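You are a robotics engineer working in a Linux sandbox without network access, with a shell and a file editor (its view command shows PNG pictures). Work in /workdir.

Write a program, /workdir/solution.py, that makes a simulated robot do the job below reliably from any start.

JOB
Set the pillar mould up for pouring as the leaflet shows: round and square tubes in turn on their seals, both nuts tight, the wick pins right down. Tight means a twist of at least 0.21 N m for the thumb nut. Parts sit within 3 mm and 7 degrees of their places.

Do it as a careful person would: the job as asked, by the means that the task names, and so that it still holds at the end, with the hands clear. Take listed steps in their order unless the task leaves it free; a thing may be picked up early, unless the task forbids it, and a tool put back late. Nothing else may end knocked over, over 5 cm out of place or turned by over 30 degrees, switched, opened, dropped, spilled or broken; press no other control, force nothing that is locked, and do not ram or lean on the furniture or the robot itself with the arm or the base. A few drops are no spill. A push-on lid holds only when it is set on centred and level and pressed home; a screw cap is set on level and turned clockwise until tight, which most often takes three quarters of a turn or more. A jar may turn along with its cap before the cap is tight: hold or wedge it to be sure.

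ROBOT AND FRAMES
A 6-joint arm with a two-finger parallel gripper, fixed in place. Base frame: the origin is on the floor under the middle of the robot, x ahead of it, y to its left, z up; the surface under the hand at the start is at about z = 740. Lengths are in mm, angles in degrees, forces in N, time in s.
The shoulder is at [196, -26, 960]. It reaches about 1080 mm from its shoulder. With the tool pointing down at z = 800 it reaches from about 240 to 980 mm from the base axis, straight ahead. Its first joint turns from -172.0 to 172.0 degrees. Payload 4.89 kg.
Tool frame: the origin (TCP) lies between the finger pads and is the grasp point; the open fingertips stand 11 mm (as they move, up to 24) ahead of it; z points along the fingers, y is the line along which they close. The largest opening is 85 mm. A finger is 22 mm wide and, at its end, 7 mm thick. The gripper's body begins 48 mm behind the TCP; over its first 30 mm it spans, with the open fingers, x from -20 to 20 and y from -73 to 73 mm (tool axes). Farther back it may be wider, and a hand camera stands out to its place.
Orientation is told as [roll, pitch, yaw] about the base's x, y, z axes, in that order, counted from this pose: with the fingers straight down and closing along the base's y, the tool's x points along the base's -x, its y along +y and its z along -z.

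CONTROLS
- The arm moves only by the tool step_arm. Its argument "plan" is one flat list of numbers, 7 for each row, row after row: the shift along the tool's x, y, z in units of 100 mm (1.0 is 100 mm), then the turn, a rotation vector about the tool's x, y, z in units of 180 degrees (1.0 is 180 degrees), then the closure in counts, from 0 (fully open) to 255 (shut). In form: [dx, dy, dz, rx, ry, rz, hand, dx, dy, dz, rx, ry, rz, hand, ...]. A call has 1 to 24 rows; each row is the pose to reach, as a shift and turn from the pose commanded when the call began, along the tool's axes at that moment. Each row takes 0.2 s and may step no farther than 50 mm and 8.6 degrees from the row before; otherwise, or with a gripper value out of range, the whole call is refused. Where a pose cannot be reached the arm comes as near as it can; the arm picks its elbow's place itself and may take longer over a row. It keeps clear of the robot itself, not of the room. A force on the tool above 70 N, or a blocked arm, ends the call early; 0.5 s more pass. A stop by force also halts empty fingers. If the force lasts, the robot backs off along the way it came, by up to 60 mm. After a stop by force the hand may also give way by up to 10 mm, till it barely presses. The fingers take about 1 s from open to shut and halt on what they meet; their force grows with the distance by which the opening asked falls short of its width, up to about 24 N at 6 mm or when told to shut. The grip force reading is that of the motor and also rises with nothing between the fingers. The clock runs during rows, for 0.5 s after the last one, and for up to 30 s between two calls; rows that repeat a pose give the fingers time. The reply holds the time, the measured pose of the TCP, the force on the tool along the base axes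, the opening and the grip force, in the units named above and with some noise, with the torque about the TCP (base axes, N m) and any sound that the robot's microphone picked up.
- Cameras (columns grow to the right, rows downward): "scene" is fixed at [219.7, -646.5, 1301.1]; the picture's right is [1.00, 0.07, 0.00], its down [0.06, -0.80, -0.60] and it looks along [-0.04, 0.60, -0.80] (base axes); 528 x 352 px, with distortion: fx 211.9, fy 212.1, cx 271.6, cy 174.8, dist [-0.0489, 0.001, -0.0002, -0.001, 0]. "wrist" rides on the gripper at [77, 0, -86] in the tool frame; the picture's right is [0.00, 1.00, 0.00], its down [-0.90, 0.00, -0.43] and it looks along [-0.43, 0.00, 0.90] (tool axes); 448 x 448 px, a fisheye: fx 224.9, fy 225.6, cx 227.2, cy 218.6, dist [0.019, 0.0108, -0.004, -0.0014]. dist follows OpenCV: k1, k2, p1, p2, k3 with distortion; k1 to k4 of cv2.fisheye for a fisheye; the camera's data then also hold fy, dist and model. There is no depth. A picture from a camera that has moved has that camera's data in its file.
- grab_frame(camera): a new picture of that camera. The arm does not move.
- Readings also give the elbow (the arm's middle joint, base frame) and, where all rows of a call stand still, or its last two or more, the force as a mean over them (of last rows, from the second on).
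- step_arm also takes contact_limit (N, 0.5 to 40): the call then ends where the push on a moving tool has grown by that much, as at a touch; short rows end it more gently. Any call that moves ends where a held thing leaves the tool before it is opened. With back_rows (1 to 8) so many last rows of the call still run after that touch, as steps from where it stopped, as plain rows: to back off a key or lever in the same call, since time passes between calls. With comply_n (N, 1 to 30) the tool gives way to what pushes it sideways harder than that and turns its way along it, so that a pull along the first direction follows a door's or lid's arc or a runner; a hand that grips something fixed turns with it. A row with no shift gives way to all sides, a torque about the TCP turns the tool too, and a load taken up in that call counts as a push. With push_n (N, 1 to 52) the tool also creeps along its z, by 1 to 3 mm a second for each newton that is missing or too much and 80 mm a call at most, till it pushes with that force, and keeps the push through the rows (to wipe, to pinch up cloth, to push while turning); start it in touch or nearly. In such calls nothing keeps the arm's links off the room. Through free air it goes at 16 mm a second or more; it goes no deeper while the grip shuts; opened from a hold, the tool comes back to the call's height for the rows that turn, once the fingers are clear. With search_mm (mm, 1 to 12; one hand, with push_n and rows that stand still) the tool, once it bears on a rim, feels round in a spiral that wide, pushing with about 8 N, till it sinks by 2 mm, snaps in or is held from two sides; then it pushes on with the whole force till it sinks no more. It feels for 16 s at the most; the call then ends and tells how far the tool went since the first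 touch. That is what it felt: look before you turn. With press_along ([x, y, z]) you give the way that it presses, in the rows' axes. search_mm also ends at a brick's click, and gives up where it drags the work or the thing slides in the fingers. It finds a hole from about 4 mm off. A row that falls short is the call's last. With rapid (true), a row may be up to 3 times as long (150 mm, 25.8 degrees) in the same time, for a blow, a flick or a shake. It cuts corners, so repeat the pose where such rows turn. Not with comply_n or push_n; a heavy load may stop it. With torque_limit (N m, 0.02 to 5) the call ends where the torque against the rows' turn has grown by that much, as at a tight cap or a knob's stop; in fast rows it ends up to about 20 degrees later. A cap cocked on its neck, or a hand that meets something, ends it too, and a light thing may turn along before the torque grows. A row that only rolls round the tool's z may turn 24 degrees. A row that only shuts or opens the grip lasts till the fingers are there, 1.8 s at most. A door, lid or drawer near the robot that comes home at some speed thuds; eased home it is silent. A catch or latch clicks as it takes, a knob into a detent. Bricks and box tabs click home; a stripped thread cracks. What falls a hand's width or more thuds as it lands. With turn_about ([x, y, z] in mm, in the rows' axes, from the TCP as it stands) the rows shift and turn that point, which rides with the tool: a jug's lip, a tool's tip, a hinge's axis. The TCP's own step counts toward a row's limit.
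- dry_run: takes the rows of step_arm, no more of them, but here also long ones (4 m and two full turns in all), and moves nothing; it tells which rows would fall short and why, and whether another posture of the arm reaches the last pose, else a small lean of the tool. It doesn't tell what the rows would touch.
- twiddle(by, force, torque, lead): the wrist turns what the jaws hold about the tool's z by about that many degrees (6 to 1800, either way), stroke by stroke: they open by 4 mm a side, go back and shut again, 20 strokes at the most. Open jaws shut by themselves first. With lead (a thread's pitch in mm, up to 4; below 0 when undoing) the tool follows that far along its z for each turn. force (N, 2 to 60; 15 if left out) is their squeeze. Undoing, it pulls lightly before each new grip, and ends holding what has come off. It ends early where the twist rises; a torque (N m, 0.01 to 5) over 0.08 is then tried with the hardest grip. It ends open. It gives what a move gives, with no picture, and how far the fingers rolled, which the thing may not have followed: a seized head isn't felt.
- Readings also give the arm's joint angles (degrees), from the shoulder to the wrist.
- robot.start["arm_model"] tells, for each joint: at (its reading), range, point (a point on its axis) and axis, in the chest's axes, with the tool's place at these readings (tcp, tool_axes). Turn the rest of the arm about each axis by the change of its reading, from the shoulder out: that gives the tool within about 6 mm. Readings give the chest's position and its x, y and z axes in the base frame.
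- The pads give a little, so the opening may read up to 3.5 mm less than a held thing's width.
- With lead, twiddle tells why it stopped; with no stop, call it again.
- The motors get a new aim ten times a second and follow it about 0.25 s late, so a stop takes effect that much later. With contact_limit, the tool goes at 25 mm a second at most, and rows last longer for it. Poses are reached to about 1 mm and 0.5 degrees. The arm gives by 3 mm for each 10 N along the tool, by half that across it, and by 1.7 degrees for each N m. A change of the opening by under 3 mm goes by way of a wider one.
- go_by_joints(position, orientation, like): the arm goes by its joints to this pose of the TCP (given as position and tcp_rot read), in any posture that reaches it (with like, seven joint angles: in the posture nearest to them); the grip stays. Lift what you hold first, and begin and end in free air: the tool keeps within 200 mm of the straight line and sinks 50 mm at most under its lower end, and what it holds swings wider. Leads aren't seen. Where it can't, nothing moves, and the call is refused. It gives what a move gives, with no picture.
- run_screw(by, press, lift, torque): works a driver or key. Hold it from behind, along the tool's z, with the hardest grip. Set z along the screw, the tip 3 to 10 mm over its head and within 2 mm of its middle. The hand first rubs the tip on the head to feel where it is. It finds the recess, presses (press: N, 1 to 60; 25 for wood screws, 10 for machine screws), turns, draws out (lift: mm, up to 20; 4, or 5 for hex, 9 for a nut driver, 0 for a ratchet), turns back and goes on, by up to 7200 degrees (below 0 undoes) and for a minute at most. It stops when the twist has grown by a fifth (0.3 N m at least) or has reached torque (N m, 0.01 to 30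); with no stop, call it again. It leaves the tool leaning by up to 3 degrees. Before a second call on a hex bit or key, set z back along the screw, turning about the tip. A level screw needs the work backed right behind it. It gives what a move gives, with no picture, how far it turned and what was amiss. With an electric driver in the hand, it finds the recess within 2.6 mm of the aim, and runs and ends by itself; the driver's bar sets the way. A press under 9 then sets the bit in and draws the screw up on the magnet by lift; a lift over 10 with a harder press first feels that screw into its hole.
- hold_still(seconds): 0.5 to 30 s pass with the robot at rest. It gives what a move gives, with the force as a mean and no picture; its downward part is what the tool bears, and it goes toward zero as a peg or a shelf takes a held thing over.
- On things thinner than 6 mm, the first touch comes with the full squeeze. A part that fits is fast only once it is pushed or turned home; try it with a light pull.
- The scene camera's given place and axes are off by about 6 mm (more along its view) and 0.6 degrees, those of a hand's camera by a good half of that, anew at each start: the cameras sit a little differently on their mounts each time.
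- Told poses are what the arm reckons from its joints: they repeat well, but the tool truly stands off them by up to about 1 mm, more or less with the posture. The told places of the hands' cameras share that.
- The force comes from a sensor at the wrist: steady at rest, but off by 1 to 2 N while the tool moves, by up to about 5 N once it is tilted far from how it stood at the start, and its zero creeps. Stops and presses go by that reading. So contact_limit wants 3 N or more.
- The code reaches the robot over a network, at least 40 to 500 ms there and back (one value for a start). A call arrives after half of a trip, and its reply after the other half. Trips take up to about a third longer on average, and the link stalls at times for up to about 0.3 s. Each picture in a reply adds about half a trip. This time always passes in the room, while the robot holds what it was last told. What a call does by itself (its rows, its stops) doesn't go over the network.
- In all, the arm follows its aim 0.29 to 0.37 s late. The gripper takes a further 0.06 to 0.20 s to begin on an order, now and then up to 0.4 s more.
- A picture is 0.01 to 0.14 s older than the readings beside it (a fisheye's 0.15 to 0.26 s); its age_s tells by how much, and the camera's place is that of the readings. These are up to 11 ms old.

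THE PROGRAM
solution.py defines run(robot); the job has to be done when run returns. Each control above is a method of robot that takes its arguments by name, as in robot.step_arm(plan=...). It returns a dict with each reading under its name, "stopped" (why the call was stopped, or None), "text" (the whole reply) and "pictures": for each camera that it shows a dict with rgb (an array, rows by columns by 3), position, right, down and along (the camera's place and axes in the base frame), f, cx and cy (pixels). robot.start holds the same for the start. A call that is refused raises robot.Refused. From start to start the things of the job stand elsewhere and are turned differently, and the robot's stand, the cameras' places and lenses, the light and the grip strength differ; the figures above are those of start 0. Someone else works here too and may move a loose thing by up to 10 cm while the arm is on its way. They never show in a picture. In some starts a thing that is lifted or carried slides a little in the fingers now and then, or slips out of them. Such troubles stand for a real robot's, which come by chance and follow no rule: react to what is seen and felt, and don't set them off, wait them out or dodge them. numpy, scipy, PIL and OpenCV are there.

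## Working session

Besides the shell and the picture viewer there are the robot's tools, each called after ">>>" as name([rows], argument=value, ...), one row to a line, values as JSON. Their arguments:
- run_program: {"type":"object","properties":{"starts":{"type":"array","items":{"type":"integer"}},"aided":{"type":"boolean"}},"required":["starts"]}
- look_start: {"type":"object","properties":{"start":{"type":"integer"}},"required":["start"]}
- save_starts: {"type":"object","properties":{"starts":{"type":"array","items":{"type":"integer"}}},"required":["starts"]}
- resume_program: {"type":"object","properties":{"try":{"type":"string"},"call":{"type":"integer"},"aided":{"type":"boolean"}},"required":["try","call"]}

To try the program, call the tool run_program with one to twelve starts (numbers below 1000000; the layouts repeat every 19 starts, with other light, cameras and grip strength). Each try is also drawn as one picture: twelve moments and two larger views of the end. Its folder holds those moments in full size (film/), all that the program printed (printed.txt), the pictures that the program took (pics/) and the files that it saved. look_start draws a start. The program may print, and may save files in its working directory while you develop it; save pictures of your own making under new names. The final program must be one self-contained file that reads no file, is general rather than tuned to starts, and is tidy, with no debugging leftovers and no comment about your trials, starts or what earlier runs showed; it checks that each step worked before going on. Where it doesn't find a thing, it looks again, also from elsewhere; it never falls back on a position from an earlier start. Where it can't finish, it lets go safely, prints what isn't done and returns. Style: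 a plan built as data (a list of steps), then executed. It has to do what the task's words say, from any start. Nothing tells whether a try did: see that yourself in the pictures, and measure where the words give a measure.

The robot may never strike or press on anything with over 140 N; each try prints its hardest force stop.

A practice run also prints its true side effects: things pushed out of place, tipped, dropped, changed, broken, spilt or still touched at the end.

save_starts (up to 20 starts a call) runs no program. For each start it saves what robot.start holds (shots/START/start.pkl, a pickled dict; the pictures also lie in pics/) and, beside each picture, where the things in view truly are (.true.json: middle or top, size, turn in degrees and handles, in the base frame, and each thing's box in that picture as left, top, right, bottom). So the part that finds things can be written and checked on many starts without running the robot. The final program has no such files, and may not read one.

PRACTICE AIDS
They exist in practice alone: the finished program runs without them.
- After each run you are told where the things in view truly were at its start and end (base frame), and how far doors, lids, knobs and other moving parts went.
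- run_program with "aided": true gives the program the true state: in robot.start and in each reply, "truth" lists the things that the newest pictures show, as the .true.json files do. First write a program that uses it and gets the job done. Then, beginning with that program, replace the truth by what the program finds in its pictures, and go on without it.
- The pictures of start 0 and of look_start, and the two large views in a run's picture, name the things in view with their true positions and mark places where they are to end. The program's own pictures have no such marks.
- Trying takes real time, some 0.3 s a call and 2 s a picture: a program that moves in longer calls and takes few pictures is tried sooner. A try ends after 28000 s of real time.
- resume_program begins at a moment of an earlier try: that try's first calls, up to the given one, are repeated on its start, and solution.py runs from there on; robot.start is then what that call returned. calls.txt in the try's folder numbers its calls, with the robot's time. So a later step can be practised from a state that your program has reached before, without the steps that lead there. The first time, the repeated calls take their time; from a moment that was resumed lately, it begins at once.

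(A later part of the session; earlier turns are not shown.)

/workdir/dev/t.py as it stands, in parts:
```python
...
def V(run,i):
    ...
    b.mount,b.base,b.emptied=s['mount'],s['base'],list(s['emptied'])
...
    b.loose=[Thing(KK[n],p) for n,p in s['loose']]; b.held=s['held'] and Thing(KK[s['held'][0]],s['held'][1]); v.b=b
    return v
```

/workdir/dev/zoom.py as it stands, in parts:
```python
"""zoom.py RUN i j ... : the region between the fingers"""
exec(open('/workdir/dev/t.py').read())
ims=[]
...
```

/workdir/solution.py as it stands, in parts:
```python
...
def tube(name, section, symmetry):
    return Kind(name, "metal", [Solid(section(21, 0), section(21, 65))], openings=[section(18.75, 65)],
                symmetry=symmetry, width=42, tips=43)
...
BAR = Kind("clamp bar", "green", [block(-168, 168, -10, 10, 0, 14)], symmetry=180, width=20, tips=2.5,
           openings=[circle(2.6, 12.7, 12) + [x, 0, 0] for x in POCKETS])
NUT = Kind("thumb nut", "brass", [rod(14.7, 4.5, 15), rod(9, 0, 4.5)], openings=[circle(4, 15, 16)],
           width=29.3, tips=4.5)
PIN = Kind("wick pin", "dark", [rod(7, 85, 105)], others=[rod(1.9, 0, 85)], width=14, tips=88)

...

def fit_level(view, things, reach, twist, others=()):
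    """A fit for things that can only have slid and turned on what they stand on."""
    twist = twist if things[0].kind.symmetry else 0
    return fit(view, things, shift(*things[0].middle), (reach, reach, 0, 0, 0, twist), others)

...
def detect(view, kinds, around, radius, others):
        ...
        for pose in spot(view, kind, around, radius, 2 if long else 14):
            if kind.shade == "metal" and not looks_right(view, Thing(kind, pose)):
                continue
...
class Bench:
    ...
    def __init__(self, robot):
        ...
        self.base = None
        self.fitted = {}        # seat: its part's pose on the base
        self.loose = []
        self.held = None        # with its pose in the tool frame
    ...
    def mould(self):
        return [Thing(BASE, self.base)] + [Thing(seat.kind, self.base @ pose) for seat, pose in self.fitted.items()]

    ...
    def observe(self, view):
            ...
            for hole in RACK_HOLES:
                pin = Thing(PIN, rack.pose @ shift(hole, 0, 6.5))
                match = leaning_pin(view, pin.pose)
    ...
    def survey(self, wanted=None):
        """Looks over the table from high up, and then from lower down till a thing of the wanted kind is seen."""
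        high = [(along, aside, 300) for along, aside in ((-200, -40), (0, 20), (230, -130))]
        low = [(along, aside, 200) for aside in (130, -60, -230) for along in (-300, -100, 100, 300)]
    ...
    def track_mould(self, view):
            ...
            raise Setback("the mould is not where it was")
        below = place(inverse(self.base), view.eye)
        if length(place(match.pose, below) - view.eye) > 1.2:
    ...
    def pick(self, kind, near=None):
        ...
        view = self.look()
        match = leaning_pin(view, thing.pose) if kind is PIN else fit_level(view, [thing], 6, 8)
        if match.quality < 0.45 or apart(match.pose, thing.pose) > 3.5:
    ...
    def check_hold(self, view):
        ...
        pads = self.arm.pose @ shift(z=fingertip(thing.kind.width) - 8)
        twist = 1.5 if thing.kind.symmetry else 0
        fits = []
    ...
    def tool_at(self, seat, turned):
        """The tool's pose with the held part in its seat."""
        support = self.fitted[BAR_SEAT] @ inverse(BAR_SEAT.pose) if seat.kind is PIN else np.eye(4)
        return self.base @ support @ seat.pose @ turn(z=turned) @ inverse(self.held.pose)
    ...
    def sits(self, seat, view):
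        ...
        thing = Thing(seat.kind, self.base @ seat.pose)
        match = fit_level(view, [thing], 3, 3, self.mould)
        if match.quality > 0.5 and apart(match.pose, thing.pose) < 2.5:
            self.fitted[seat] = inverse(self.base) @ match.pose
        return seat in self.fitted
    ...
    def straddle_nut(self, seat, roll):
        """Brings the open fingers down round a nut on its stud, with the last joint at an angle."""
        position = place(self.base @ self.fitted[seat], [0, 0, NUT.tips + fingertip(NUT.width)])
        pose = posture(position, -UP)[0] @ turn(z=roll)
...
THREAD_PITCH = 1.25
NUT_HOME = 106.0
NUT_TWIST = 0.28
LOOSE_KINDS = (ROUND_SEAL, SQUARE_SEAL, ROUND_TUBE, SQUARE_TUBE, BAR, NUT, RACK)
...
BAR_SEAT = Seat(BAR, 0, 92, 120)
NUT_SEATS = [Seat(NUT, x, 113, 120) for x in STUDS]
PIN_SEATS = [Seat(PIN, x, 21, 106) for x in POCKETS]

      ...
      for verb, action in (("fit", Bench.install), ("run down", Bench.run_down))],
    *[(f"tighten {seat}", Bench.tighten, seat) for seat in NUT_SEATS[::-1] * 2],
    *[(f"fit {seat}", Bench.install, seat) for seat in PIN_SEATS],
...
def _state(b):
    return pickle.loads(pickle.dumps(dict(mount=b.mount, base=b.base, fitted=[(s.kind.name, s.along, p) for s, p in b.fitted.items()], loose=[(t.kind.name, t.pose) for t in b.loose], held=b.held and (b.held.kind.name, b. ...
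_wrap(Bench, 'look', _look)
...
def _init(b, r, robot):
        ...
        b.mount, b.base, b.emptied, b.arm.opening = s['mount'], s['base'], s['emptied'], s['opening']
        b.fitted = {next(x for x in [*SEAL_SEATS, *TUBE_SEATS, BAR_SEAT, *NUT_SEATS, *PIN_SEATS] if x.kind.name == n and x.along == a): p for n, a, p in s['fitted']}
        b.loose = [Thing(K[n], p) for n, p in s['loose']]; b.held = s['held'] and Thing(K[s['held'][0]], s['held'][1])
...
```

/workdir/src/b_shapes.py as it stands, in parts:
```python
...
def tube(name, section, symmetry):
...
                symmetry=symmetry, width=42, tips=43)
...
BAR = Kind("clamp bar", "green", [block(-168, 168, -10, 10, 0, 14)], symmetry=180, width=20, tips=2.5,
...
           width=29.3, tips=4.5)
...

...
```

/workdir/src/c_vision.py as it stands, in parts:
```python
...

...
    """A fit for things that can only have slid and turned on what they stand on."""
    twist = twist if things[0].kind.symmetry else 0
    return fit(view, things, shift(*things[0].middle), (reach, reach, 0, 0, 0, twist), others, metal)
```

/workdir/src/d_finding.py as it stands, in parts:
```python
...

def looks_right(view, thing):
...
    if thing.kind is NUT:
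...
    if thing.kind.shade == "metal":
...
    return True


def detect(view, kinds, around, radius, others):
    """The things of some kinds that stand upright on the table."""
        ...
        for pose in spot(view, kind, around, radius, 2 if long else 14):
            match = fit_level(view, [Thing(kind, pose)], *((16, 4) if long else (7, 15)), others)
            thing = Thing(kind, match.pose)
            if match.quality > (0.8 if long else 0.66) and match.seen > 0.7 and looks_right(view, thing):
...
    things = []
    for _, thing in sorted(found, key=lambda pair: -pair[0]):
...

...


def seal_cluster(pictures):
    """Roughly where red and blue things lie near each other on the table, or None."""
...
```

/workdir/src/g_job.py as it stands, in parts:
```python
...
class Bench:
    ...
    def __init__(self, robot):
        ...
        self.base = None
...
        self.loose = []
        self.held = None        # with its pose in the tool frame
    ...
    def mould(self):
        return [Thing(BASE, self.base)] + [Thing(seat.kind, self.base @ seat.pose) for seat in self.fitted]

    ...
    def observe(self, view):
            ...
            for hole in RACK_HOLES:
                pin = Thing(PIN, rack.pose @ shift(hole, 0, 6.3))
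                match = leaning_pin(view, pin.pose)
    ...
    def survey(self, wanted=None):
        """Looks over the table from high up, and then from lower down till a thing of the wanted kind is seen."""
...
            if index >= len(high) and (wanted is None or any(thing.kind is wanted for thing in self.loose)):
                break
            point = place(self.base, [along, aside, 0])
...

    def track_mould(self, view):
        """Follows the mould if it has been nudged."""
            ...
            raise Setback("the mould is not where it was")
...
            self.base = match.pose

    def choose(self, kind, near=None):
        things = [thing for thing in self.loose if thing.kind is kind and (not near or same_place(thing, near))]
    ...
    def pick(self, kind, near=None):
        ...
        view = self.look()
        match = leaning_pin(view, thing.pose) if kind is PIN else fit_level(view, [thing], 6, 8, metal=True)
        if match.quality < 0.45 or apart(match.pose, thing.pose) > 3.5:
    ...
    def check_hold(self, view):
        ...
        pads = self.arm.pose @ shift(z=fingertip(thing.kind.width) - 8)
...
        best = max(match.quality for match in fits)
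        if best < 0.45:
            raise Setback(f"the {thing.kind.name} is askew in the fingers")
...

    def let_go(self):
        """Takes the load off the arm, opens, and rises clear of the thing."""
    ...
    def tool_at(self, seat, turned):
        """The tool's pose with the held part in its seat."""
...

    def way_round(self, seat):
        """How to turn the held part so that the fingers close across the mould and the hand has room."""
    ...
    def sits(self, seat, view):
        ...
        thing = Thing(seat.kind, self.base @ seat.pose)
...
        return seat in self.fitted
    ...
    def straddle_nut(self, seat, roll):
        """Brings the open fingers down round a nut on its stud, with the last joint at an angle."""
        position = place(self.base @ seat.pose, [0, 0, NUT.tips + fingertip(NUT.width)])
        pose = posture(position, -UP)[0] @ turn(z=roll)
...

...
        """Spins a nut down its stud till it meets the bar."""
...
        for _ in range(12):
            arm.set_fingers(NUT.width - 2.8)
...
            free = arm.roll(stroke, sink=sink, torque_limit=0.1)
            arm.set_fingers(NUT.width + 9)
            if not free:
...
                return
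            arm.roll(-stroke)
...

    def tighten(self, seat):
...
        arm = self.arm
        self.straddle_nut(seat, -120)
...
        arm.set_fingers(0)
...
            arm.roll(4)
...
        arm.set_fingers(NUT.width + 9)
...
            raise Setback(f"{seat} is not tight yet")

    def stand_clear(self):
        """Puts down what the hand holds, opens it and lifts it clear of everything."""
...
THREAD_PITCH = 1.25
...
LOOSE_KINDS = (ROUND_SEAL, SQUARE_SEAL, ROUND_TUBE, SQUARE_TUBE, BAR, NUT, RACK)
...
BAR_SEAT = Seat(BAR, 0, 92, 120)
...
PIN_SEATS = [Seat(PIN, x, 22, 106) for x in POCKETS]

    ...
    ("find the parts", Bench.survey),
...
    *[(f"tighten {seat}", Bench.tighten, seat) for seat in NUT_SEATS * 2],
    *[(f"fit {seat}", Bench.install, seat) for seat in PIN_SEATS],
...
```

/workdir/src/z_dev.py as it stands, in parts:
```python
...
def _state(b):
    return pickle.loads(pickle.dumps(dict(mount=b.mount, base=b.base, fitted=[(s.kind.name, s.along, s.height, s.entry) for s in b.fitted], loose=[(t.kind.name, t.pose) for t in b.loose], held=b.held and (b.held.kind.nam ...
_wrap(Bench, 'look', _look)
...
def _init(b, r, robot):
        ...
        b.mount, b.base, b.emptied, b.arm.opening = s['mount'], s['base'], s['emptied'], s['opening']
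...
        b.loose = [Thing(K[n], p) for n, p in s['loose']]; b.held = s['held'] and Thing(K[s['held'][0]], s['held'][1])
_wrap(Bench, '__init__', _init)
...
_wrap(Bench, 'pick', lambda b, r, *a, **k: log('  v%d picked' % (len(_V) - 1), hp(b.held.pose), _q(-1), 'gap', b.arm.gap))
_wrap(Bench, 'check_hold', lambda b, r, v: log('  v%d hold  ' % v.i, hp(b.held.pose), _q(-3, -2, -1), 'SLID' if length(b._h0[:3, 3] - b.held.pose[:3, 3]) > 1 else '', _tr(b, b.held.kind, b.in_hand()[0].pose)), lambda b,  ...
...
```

```bash
cd /workdir && grep -c camera_pose src/*.py | tr '\n' ' ' && python3 - <<'EOF'
exec(open('/workdir/dev/ed.py').read())
rep('b','section(18.75, 65)','section(18.4, 65)')
rep('b','rod(14.7, 4.5, 15)','rod(14.2, 4.5, 15)')
rep('b','[rod(7, 85, 105)], others=[rod(1.9, 0, 85)], width=14, tips=88','[rod(6.8, 84.3, 106.8)], others=[rod(1.9, 0, 84.3)], width=14, tips=87')
rep('b','circle(2.6, 12.7, 12)','circle(2.5, 12.3, 12)')
between('d','def looks_right','def detect','''def looks_right(view, thing):
    """Tells nuts and tubes from other things of their size and shade, by their dark insides."""
    ring = PATTERNS[thing.kind].strong
    points = np.array([ring, 0.6 * ring, 0.15 * ring]) + thing.kind.height * UP
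    colours = sample(view.rgb, view.project(place(thing.pose, points)))
    if thing.kind is NUT:
        return colours[2, :, 0].min() < 0.62 * np.median(colours[0, :, 0])
    if thing.kind.shade == "metal":
        tint = np.ptp(ndimage.uniform_filter1d(colours, 3, axis=1, mode="wrap"), axis=2)
        return np.percentile(tint, 90) < 0.042 and np.percentile(colours, 85) < 0.58
    return True


''')
between('d','            if kind.shade == "metal" and not looks_right','    things = []','''            match = fit_level(view, [Thing(kind, pose)], *((16, 4) if long else (7, 15)), others)
            thing = Thing(kind, match.pose)
            if match.quality > (0.8 if long else 0.66) and match.seen > 0.7 and looks_right(view, thing):
                whole = fit_level(view, [thing], 1, 0, others, metal=True)
                if whole.quality > 0.48:
                    found.append((match.quality + whole.quality, thing))
''')
rep('c','def fit_level(view, things, reach, twist, others=()):','def fit_level(view, things, reach, twist, others=(), metal=False):')
rep('c','(reach, reach, 0, 0, 0, twist), others)','(reach, reach, 0, 0, 0, twist), others, metal)')
rep('d','def seal_cluster','''def pin_swing(view, pose, pivot):
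    """How far a held pin has swung about the pivot's y axis, going by where its shaft ends in the picture."""
    angles = np.arange(-16, 30, 0.25)
    across = place(pose, [0, 0, 3]) + np.outer([-4, 0, 4], pivot[:3, 1])
    points = np.array([place(motion_in(pivot, [0, 0, 0, 0, angle, 0]), across) for angle in angles])
    left, middle, right = sample(cv2.GaussianBlur(view.rgb, None, 0.7), view.project(points)).transpose(1, 0, 2)
    contrast = np.minimum(length(middle - left), length(middle - right))
    return angles[np.cumsum(np.minimum(contrast, 0.1) - 0.055).argmax()]


def seal_cluster''')
rep('g',"        self.fitted = {}        # seat: its part's pose on the base\n","        self.fitted = []        # the seats that are filled\n")
rep('g','self.base @ pose) for seat, pose in self.fitted.items()]','self.base @ seat.pose) for seat in self.fitted]')
rep('g','shift(hole, 0, 6.5)','shift(hole, 0, 6.3)')
between('g','        high = [(along','    def track_mould','''        high = [(-200, -40, 0, 300), (0, 20, 0, 300), (230, -20, 0, 300), (230, -170, 90, 300)]
        low = [(along, aside, yaw, 200) for aside, yaw, way in ((-170, -90, -1), (0, 0, 1), (170, 0, -1))
               for along in (-300, -100, 100, 300)[::way]]
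        for index, (along, aside, yaw, height) in enumerate(high + low):
            if index >= len(high) and (wanted is None or any(thing.kind is wanted for thing in self.loose)):
                break
            point = place(self.base, [along, aside, 0])
            self.observe(self.look_from(point, bearing(point) + yaw, height, 0))

''')
between('g','        below = place(inverse(self.base), view.eye)','    def choose','''        here = self.arm.aim[:3, 3]
        if length(place(match.pose @ inverse(self.base), here) - here) > 2.8:
            self.base = match.pose

''')
rep('g','else fit_level(view, [thing], 6, 8)','else fit_level(view, [thing], 6, 8, metal=True)')
between('g','        twist = 1.5 if thing','    def let_go','''        accounts = [(0.3, 0.3, 0, 0, 0, 0), (0, 0.3, 14, 0, 0, 0), (7, 0, 12, 0, 14, 0)]
        fits = [fit(view, [thing], pads, spans, metal=True) for spans in accounts[:2 if thing.kind is PIN else 3]]
        best = max(match.quality for match in fits)
        if best < 0.45:
            raise Setback(f"the {thing.kind.name} is askew in the fingers")
        pose = next(match.pose for match in fits if match.quality > 0.7 * best)
        if thing.kind is PIN:
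            swing = pin_swing(view, pose, pads)
            if abs(swing) > 2:
                pose = motion_in(pads, [0, 0, 0, 0, swing, 0]) @ pose
        self.held.pose = inverse(self.arm.pose) @ pose

''')
between('g','        support = self.fitted[BAR_SEAT]','    def way_round','''        return self.base @ seat.pose @ turn(z=turned) @ inverse(self.held.pose)

''')
rep('g','''        match = fit_level(view, [thing], 3, 3, self.mould)
        if match.quality > 0.5 and apart(match.pose, thing.pose) < 2.5:
            self.fitted[seat] = inverse(self.base) @ match.pose''','''        match = fit_level(view, [thing], 4, 3, self.mould)
        if match.quality > 0.5 and apart(match.pose, thing.pose) < 3:
            self.fitted.append(seat)''')
rep('g','place(self.base @ self.fitted[seat], [0, 0','place(self.base @ seat.pose, [0, 0')
between('g','    def run_down','    def stand_clear','''    def run_down(self, started, home):
        """Spins a nut down its stud till it meets the bar."""
        arm, stroke, left = self.arm, 312, started.height - home.height
        self.straddle_nut(started, -stroke / 2)
        for _ in range(12):
            arm.set_fingers(NUT.width - 2.8)
            sink = min(THREAD_PITCH * stroke / 360, left)
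            left -= sink
            free = arm.roll(stroke, sink=sink, torque_limit=0.1)
            arm.set_fingers(NUT.width + 9)
            if not free:
                self.fitted[self.fitted.index(started)] = home
                return
            arm.roll(-stroke)
        raise Setback(f"{home} does not come down")

    def tighten(self, seat):
        """Turns a nut with the hardest grip till the twist is well over what is asked, or the fingers slip."""
        arm = self.arm
        self.straddle_nut(seat, -120)
        idle, twist = arm.twist, 0.0
        arm.set_fingers(0)
        arm.roll(200, stride=8.4, torque_limit=0.2)
        while wrist_roll(arm.aim) < 155 and twist < 1.25 * NUT_TWIST and arm.twist - idle > twist - 0.1:
            arm.roll(4)
            twist = max(twist, arm.twist - idle)
        arm.set_fingers(NUT.width + 9)
        if twist < 1.1 * NUT_TWIST:
            raise Setback(f"{seat} is not tight yet")

''')
rep('g','NUT_HOME = 106.0\nNUT_TWIST = 0.28','NUT_TWIST = 0.21')
rep('g','NUT_SEATS = [Seat(NUT, x, 113, 120) for x in STUDS]','NUT_STARTS = [Seat(NUT, x, 113, 120) for x in STUDS]\nNUT_SEATS = [Seat(NUT, x, 106, 120) for x in STUDS]')
rep('g','Seat(PIN, x, 21, 106)','Seat(PIN, x, 22, 106)')
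between('g','    *[(f"fit {seat}", Bench.install, seat) for seat in [*SEAL','    *[(f"tighten','''    *[(f"fit {seat}", Bench.install, seat) for seat in [*SEAL_SEATS, *TUBE_SEATS, BAR_SEAT, *NUT_STARTS]],
    *[(f"run down {seat}", Bench.run_down, start, seat) for start, seat in zip(NUT_STARTS[::-1], NUT_SEATS[::-1])],
''')
rep('g','NUT_SEATS[::-1] * 2','NUT_SEATS * 2')
rep('z','fitted=[(s.kind.name, s.along, p) for s, p in b.fitted.items()]','fitted=[(s.kind.name, s.along, s.height, s.entry) for s in b.fitted]')
between('z',"        b.fitted = {next(","        b.loose = [","        b.fitted = [Seat(K[n], *a) for n, *a in s['fitted']]\n")
between('z',"_wrap(Bench, 'check_hold'","_wrap(Bench, 'track_mould'","""_wrap(Bench, 'check_hold', lambda b, r, v: log('  v%d hold  ' % v.i, hp(b.held.pose), _q(-3, -2, -1), 'SLID' if length(b._h0[:3, 3] - b.held.pose[:3, 3]) > 1 else '', _tr(b, b.held.kind, b.in_hand()[0].pose)), lambda b, v: setattr(b, '_h0', b.held.pose))
_sw0 = pin_swing
def pin_swing(*a):
    r = _sw0(*a); log('  swing', r); return r
""")
s=open('/workdir/dev/t.py').read(); i=s.index("    b.fitted={next("); j=s.index("    b.loose=[")
open('/workdir/dev/t.py','w').write(s[:i]+"    b.fitted=[Seat(KK[n],*a) for n,*a in s['fitted'] if len(a)==3]\n"+s[j:])
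EOF
cat > /tmp/e11.py <<'EOF'
exec(open('/workdir/dev/t.py').read())
for run in ('010_start1','010_start5'):
    R=views(run)
    for i,r in enumerate(R):
        if r['by']=='pick' and R[i+1]['by']=='insert':
            v=V(run,i); t=min(v.b.loose,key=lambda t:apart(t.pose,v.hand.pose)+(t.kind is RACK)*99); k=t.kind
            m=leaning_pin(v,t.pose) if k is PIN else fit_level(v,[t],6,8,metal=True)
            seen=inverse(v.hand.pose)@m.pose; planned=R[i+1]['state']['held'][1]
            H=turn(y=bearing(seen[[2,0],2])-bearing(planned[[2,0],2]))@planned; H[:3,3]=seen[:3,3]*[1,0,1]
            o=[k.name,H[:3,3],'%.1f'%bearing(-H[[2,0],2]),'%.2f'%m.quality]
            for j in (1,2):
                w=V(run,i+j); th=Thing(k,w.hand.pose@H); pads=w.hand.pose@shift(z=fingertip(k.width)-8)
                fs=[fit(w,[th],pads,s,metal=True) for s in [(0.3,0.3,0,0,0,0),(0,0.3,14,0,0,0),(7,0,12,0,14,0)]]
                o+=['|',np.array([f.quality for f in fs]),((inverse(w.hand.pose)@fs[0].pose)[:2,3]-H[:2,3]).round(1)]+([pin_swing(w,th.pose,pads)] if k is PIN else [])
            if k.shade not in('red','blue') or i<18: print(*o)
EOF
python3 /tmp/e11.py
```

```text
src/a_geometry.py:0 src/b_shapes.py:0 src/c_vision.py:1 src/d_finding.py:1 src/e_arm.py:0 src/f_grasp.py:0 src/g_job.py:1 src/z_dev.py:0 round seal [ 0.66 -0.   27.2 ] 0.2 0.97 | [0.95 0.98 0.97] [0.4 0.1] | [0.99 0.98 0.98] [0.4 0.1]
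square seal [-0.54  0.   27.1 ] -0.1 0.98 | [0.94 0.94 0.96] [0.3 0.1] | [0.97 0.97 0.97] [0.3 0.1]
round tube [ 0.38 -0.   65.6 ] 0.0 0.85 | [0.72 0.71 0.83] [0.  0.1] | [0.93 0.93 0.95] [0.1 0.1]
square tube [-1.49  0.   65.2 ] 0.0 0.87 | [0.83 0.81 0.83] [-0.5  0.1] | [0.82 0.81 0.81] [-0.4  0.1]
round tube [-1.31  0.   65.69] -0.1 0.80 | [0.71 0.7  0.83] [0.3 0. ] | [0.86 0.85 0.87] [ 0.3 -0. ]
square tube [ 7.26  0.   64.61] 9.9 0.91 | [0.85 0.86 0.86] [0.1 0.1] | [0.69 0.7  0.71] [0.1 0.1]
round tube [ 1.09  0.   65.  ] 0.0 0.85 | [0.76 0.77 0.77] [-0.1  0.2] | [0.87 0.87 0.86] [0.2 0.2]
clamp bar [ 0.48 -0.   26.8 ] -0.2 0.91 | [0.8  0.8  0.76] [0.  0.2] | [0.78 0.79 0.8 ] [0.  0.2]
thumb nut [-0.56 -0.   28.3 ] 0.0 0.95 | [0.89 0.88 0.89] [0.  0.1] | [0.91 0.91 0.91] [-0.   0.1]
thumb nut [-1.43  0.   27.8 ] 0.0 0.98 | [0.97 0.97 0.97] [0.3 0.1] | [0.96 0.96 0.94] [0.2 0.1]
round seal [ 0.39  0.   27.9 ] 0.0 0.94 | [0.95 0.97 0.97] [0.2 0. ] | [0.99 0.98 0.99] [0.3 0.1]
square seal [ 0.65  0.   27.7 ] 0.1 0.97 | [0.96 0.99 0.97] [0.2 0.2] | [0.99 0.98 0.98] [0.2 0.1]
round tube [-1.02  0.   65.3 ] 0.1 0.77 | [0.69 0.69 0.8 ] [0.1 0.1] | [0.77 0.77 0.76] [0.2 0.1]
square tube [-0.46  0.   65.6 ] 0.2 0.79 | [0.8  0.79 0.87] [-0.3  0.3] | [0.74 0.7  0.75] [-0.4  0.2]
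round tube [ 0.47 -0.   65.8 ] -0.1 0.73 | [0.73 0.73 0.84] [-0.2 -0.1] | [0.81 0.81 0.87] [-0.1 -0.1]
square tube [ 0.92 -0.   65.4 ] 0.1 0.72 | [0.51 0.5  0.81] [ 0.1 -0.5] | [0.58 0.59 0.77] [ 0.1 -0.5]
round tube [-0.9 -0.  64.8] -0.1 0.84 | [0.72 0.71 0.77] [-0.4  0.1] | [0.78 0.78 0.79] [-0.1  0.1]
clamp bar [-0.9 -0.  26.9] 0.0 0.87 | [0.76 0.78 0.66] [-0.   0.4] | [0.81 0.82 0.69] [-0.   0.4]
thumb nut [-1.43  0.   28.1 ] 0.1 0.95 | [0.93 0.93 0.92] [-0.1  0.2] | [0.92 0.92 0.9 ] [-0.1  0.1]
thumb nut [-0.37  0.   28.2 ] 0.0 0.96 | [0.97 0.97 0.97] [0.2 0.1] | [0.95 0.95 0.96] [0.2 0.1]
wick pin [  1.24   0.   112.17] 3.3 0.68 | [0.5  0.57 1.  ] [-0.1  0. ] 0.5 | [0.5  0.68 0.99] [-0.1  0. ] -1.25
wick pin [  0.31  -0.   112.39] 1.2 0.70 | [0.64 0.64 1.  ] [-0.1 -0. ] 29.75 | [0.58 0.58 1.  ] [-0.1  0. ] 29.75
```

```bash
cd /workdir && wc -l src/* && cat src/a_geometry.py src/b_shapes.py
```

```text
  142 src/a_geometry.py
   94 src/b_shapes.py
  196 src/c_vision.py
  174 src/d_finding.py
  115 src/e_arm.py
   65 src/f_grasp.py
  381 src/g_job.py
   83 src/z_dev.py
 1250 total
"""Sets the pillar mould up for pouring: seals, tubes, clamp bar, thumb nuts and wick pins.

Lengths are in mm and angles in degrees. A pose is a 4 x 4 matrix in the robot's base frame.
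"""
import itertools
from dataclasses import dataclass, field
from functools import cached_property, lru_cache

import cv2
import numpy as np
from scipy import ndimage
from scipy.optimize import least_squares
from scipy.spatial import ConvexHull
from scipy.spatial.transform import Rotation

TABLE = 740.0
UP = np.array([0.0, 0.0, 1.0])


# ---------------------------------------------------------------- geometry

def shift(x=0.0, y=0.0, z=0.0):
    pose = np.eye(4)
    pose[:3, 3] = x, y, z
    return pose


def turn(x=0.0, y=0.0, z=0.0):
    pose = np.eye(4)
    pose[:3, :3] = cv2.Rodrigues(np.radians([x, y, z]))[0]
    return pose


def on_table(x, y, yaw=0.0, height=0.0):
    return shift(x, y, TABLE + height) @ turn(z=yaw)


def hand_down(x, y, yaw, height):
    """The tool's pose with the fingers straight down and the TCP at a height over the table."""
    return on_table(x, y, yaw, height) @ turn(y=180)


def place(pose, points):
    return np.asarray(points, float) @ pose[:3, :3].T + pose[:3, 3]


def inverse(pose):
    return np.linalg.inv(pose)


def length(vectors):
    return np.linalg.norm(vectors, axis=-1)


def unit(vectors):
    return vectors / np.maximum(length(vectors), 1e-9)[..., None]


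def bearing(vector):
    return float(np.degrees(np.arctan2(vector[1], vector[0])))


def angle_between(a, b):
    return float(np.degrees(np.arccos(np.clip(unit(a) @ unit(b), -1, 1))))


def apart(a, b):
    """The level distance between two poses."""
    return float(length(a[:2, 3] - b[:2, 3]))


def circle(radius, z, corners=32):
    angles = np.arange(corners) * 2 * np.pi / corners
    return np.c_[radius * np.cos(angles), radius * np.sin(angles), np.full(corners, float(z))]


def oblong(x0, x1, y0, y1, z):
    return np.array([[x0, y0, z], [x1, y0, z], [x1, y1, z], [x0, y1, z]], float)


def square(half, z):
    return oblong(-half, half, -half, half, z)


def along_loop(loop, spacing):
    """Evenly spaced points on a closed polygon, and its direction at each."""
    sides = np.roll(loop, -1, axis=0) - loop
    ends = np.cumsum(length(sides))
    count = max(12, int(ends[-1] / spacing))
    way = (np.arange(count) + 0.5) * ends[-1] / count
    side = np.searchsorted(ends, way)
    directions = unit(sides[side])
    return loop[side] + sides[side] - directions * (ends[side] - way)[:, None], directions


class Solid:
    """The convex hull of some polygons."""

    def __init__(self, *loops):
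        self.loops = loops
        self.corners = np.vstack(loops)
        planes = np.unique(np.round(ConvexHull(self.corners).equations, 5), axis=0)
        self.normals, self.offsets = planes[:, :3], planes[:, 3]

    def distance(self, points):
        """How far at least the points lie outside; below 0 inside."""
        return (points @ self.normals.T + self.offsets).max(axis=1)

    def entry(self, eye, points, margin):
        """The share of the way from the eye to each point at which the solid is met, or inf."""
        start = self.normals @ eye + self.offsets - margin
        rate = (points - eye) @ self.normals.T
        rate[np.abs(rate) < 1e-9] = 1e-9
        enters = np.where(rate < 0, -start / rate, 0).max(axis=1)
        leaves = np.where(rate > 0, -start / rate, np.inf).min(axis=1)
        return np.where(enters < leaves, enters, np.inf)

    def outline(self, eye):
        """The corners that make up the silhouette, anticlockwise as seen from the eye."""
        rays = self.corners - eye
        ahead = unit(unit(rays).mean(axis=0))
        across = unit(np.cross(ahead, np.eye(3)[np.abs(ahead).argmin()]))
        flat = rays @ np.c_[across, np.cross(across, ahead)] / (rays @ ahead)[:, None]
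        return self.corners[cv2.convexHull(np.float32(1000 * flat), returnPoints=False)[:, 0]]

    @cached_property
    def skin(self):
        """Points all over the sides and the top."""
        low, high = self.loops[0], self.loops[-1]
        shares = np.linspace(0, 1, 2 + int(length(high[0] - low[0]) / 10))
        loops = [low + share * (high - low) for share in shares] + [(high + high.mean(axis=0)) / 2]
        return np.vstack([self.corners] + [along_loop(loop, 7)[0] for loop in loops])


def block(x0, x1, y0, y1, z0, z1):
    return Solid(oblong(x0, x1, y0, y1, z0), oblong(x0, x1, y0, y1, z1))


def rod(radius, z0, z1, x=0.0):
    return Solid(circle(radius, z0) + [x, 0, 0], circle(radius, z1) + [x, 0, 0])


# ---------------------------------------------------------------- the things and the hand

POCKETS = (-116.0, -58.0, 0.0, 58.0, 116.0)
STUDS = (-156.0, 156.0)
RACK_HOLES = (-90.0, -45.0, 0.0, 45.0, 90.0)


@dataclass(eq=False)
class Kind:
    """A shape, with its origin in the middle of its underside."""
    name: str
    shade: str              # what sets it off in a picture
    solids: list            # the pieces in that shade
    others: list = field(default_factory=list)
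    openings: list = field(default_factory=list)    # rims that are darker inside than outside
    symmetry: float = 0.0   # the least turn that leaves it alike; 0 if it is round
    width: float = 0.0      # between the fingers
    tips: float = 0.0       # the height of the fingertips in a grasp

    @cached_property
    def skin(self):
        return np.vstack([solid.skin for solid in self.solids + self.others])

    @cached_property
    def height(self):
        return self.skin[:, 2].max()

    def turns(self, step):
        """Turns about its axis that leave it alike."""
        return np.arange(0, 360, self.symmetry or step)


def seal(name, shade, section):
    boss = Solid(section(18.3, 13), section(18.3, 18), section(16, 21))
    return Kind(name, shade, [block(-23, 23, -23, 23, 0, 13), boss], symmetry=90, width=46, tips=6)


def tube(name, section, symmetry):
    return Kind(name, "metal", [Solid(section(21, 0), section(21, 65))], openings=[section(18.4, 65)],
                symmetry=symmetry, width=42, tips=43)


def pocket_walls():
    spans = [(-143, -139.5), (139.5, 143)] + [(x + 23.5, x + 34.5) for x in POCKETS[:-1]]
    return ([block(x0, x1, -27, 27, 14, 18.3) for x0, x1 in spans]
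            + [block(-143, 143, y0, y0 + 3.5, 14, 18.3) for y0 in (-27, 23.5)])


BASE = Kind("mould base", "dark", pocket_walls(), symmetry=180,
            others=[block(-170, 170, -35, 35, 0, 13)] + [rod(3.8, 14, 120, x) for x in STUDS])
RACK = Kind("pin rack", "wood", [block(-110, 110, -12, 12, 6, 40), block(-110, 110, -24, 24, 0, 6)],
            symmetry=180)
ROUND_SEAL = seal("round seal", "red", circle)
SQUARE_SEAL = seal("square seal", "blue", square)
ROUND_TUBE = tube("round tube", circle, 0)
SQUARE_TUBE = tube("square tube", square, 90)
BAR = Kind("clamp bar", "green", [block(-168, 168, -10, 10, 0, 14)], symmetry=180, width=20, tips=2.5,
           openings=[circle(2.5, 12.3, 12) + [x, 0, 0] for x in POCKETS])
NUT = Kind("thumb nut", "brass", [rod(14.2, 4.5, 15), rod(9, 0, 4.5)], openings=[circle(4, 15, 16)],
           width=29.3, tips=4.5)
PIN = Kind("wick pin", "dark", [rod(6.8, 84.3, 106.8)], others=[rod(1.9, 0, 84.3)], width=14, tips=87)


@dataclass(eq=False)
class Thing:
    kind: Kind
    pose: np.ndarray

    @property
    def middle(self):
        return place(self.pose, self.kind.solids[0].corners.mean(axis=0))

    @property
    def skin(self):
        return place(self.pose, self.kind.skin)


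def fingertip(gap):
    """How far the fingertips stand ahead of the TCP."""
    return 24 - 57.15 * (0.9947 - np.sqrt(1 - (gap / 114.3 - 0.1028) ** 2))


@lru_cache(maxsize=None)
def gripper(gap):
    """The hand's shape in the tool frame: two fingers, two linkages, the body and the camera."""
    tip, half = fingertip(gap), gap / 2
    finger = [oblong(-11, 11, half, half + 8, tip), oblong(-11, 11, half, half + 15, tip - 38)]
    linkage = [oblong(-11, 11, half + 6, half + 20, tip - 36), oblong(-14, 14, half + 6, half + 31, tip - 46),
               oblong(-20, 20, 10, 63 + gap / 8.5, -70), oblong(-20, 20, 10, 63 + gap / 8.5, -100)]
    sides = [Solid(*[loop * [1, side, 1] for loop in loops]) for loops in (finger, linkage) for side in (1, -1)]
    body = [block(-20, 20, -35, 35, -80, -48), Solid(circle(32, -78), circle(42, -115), circle(42, -240))]
    return Kind("gripper", "dark", sides + body, others=[block(50, 102, -25, 25, -125, -60)])
```

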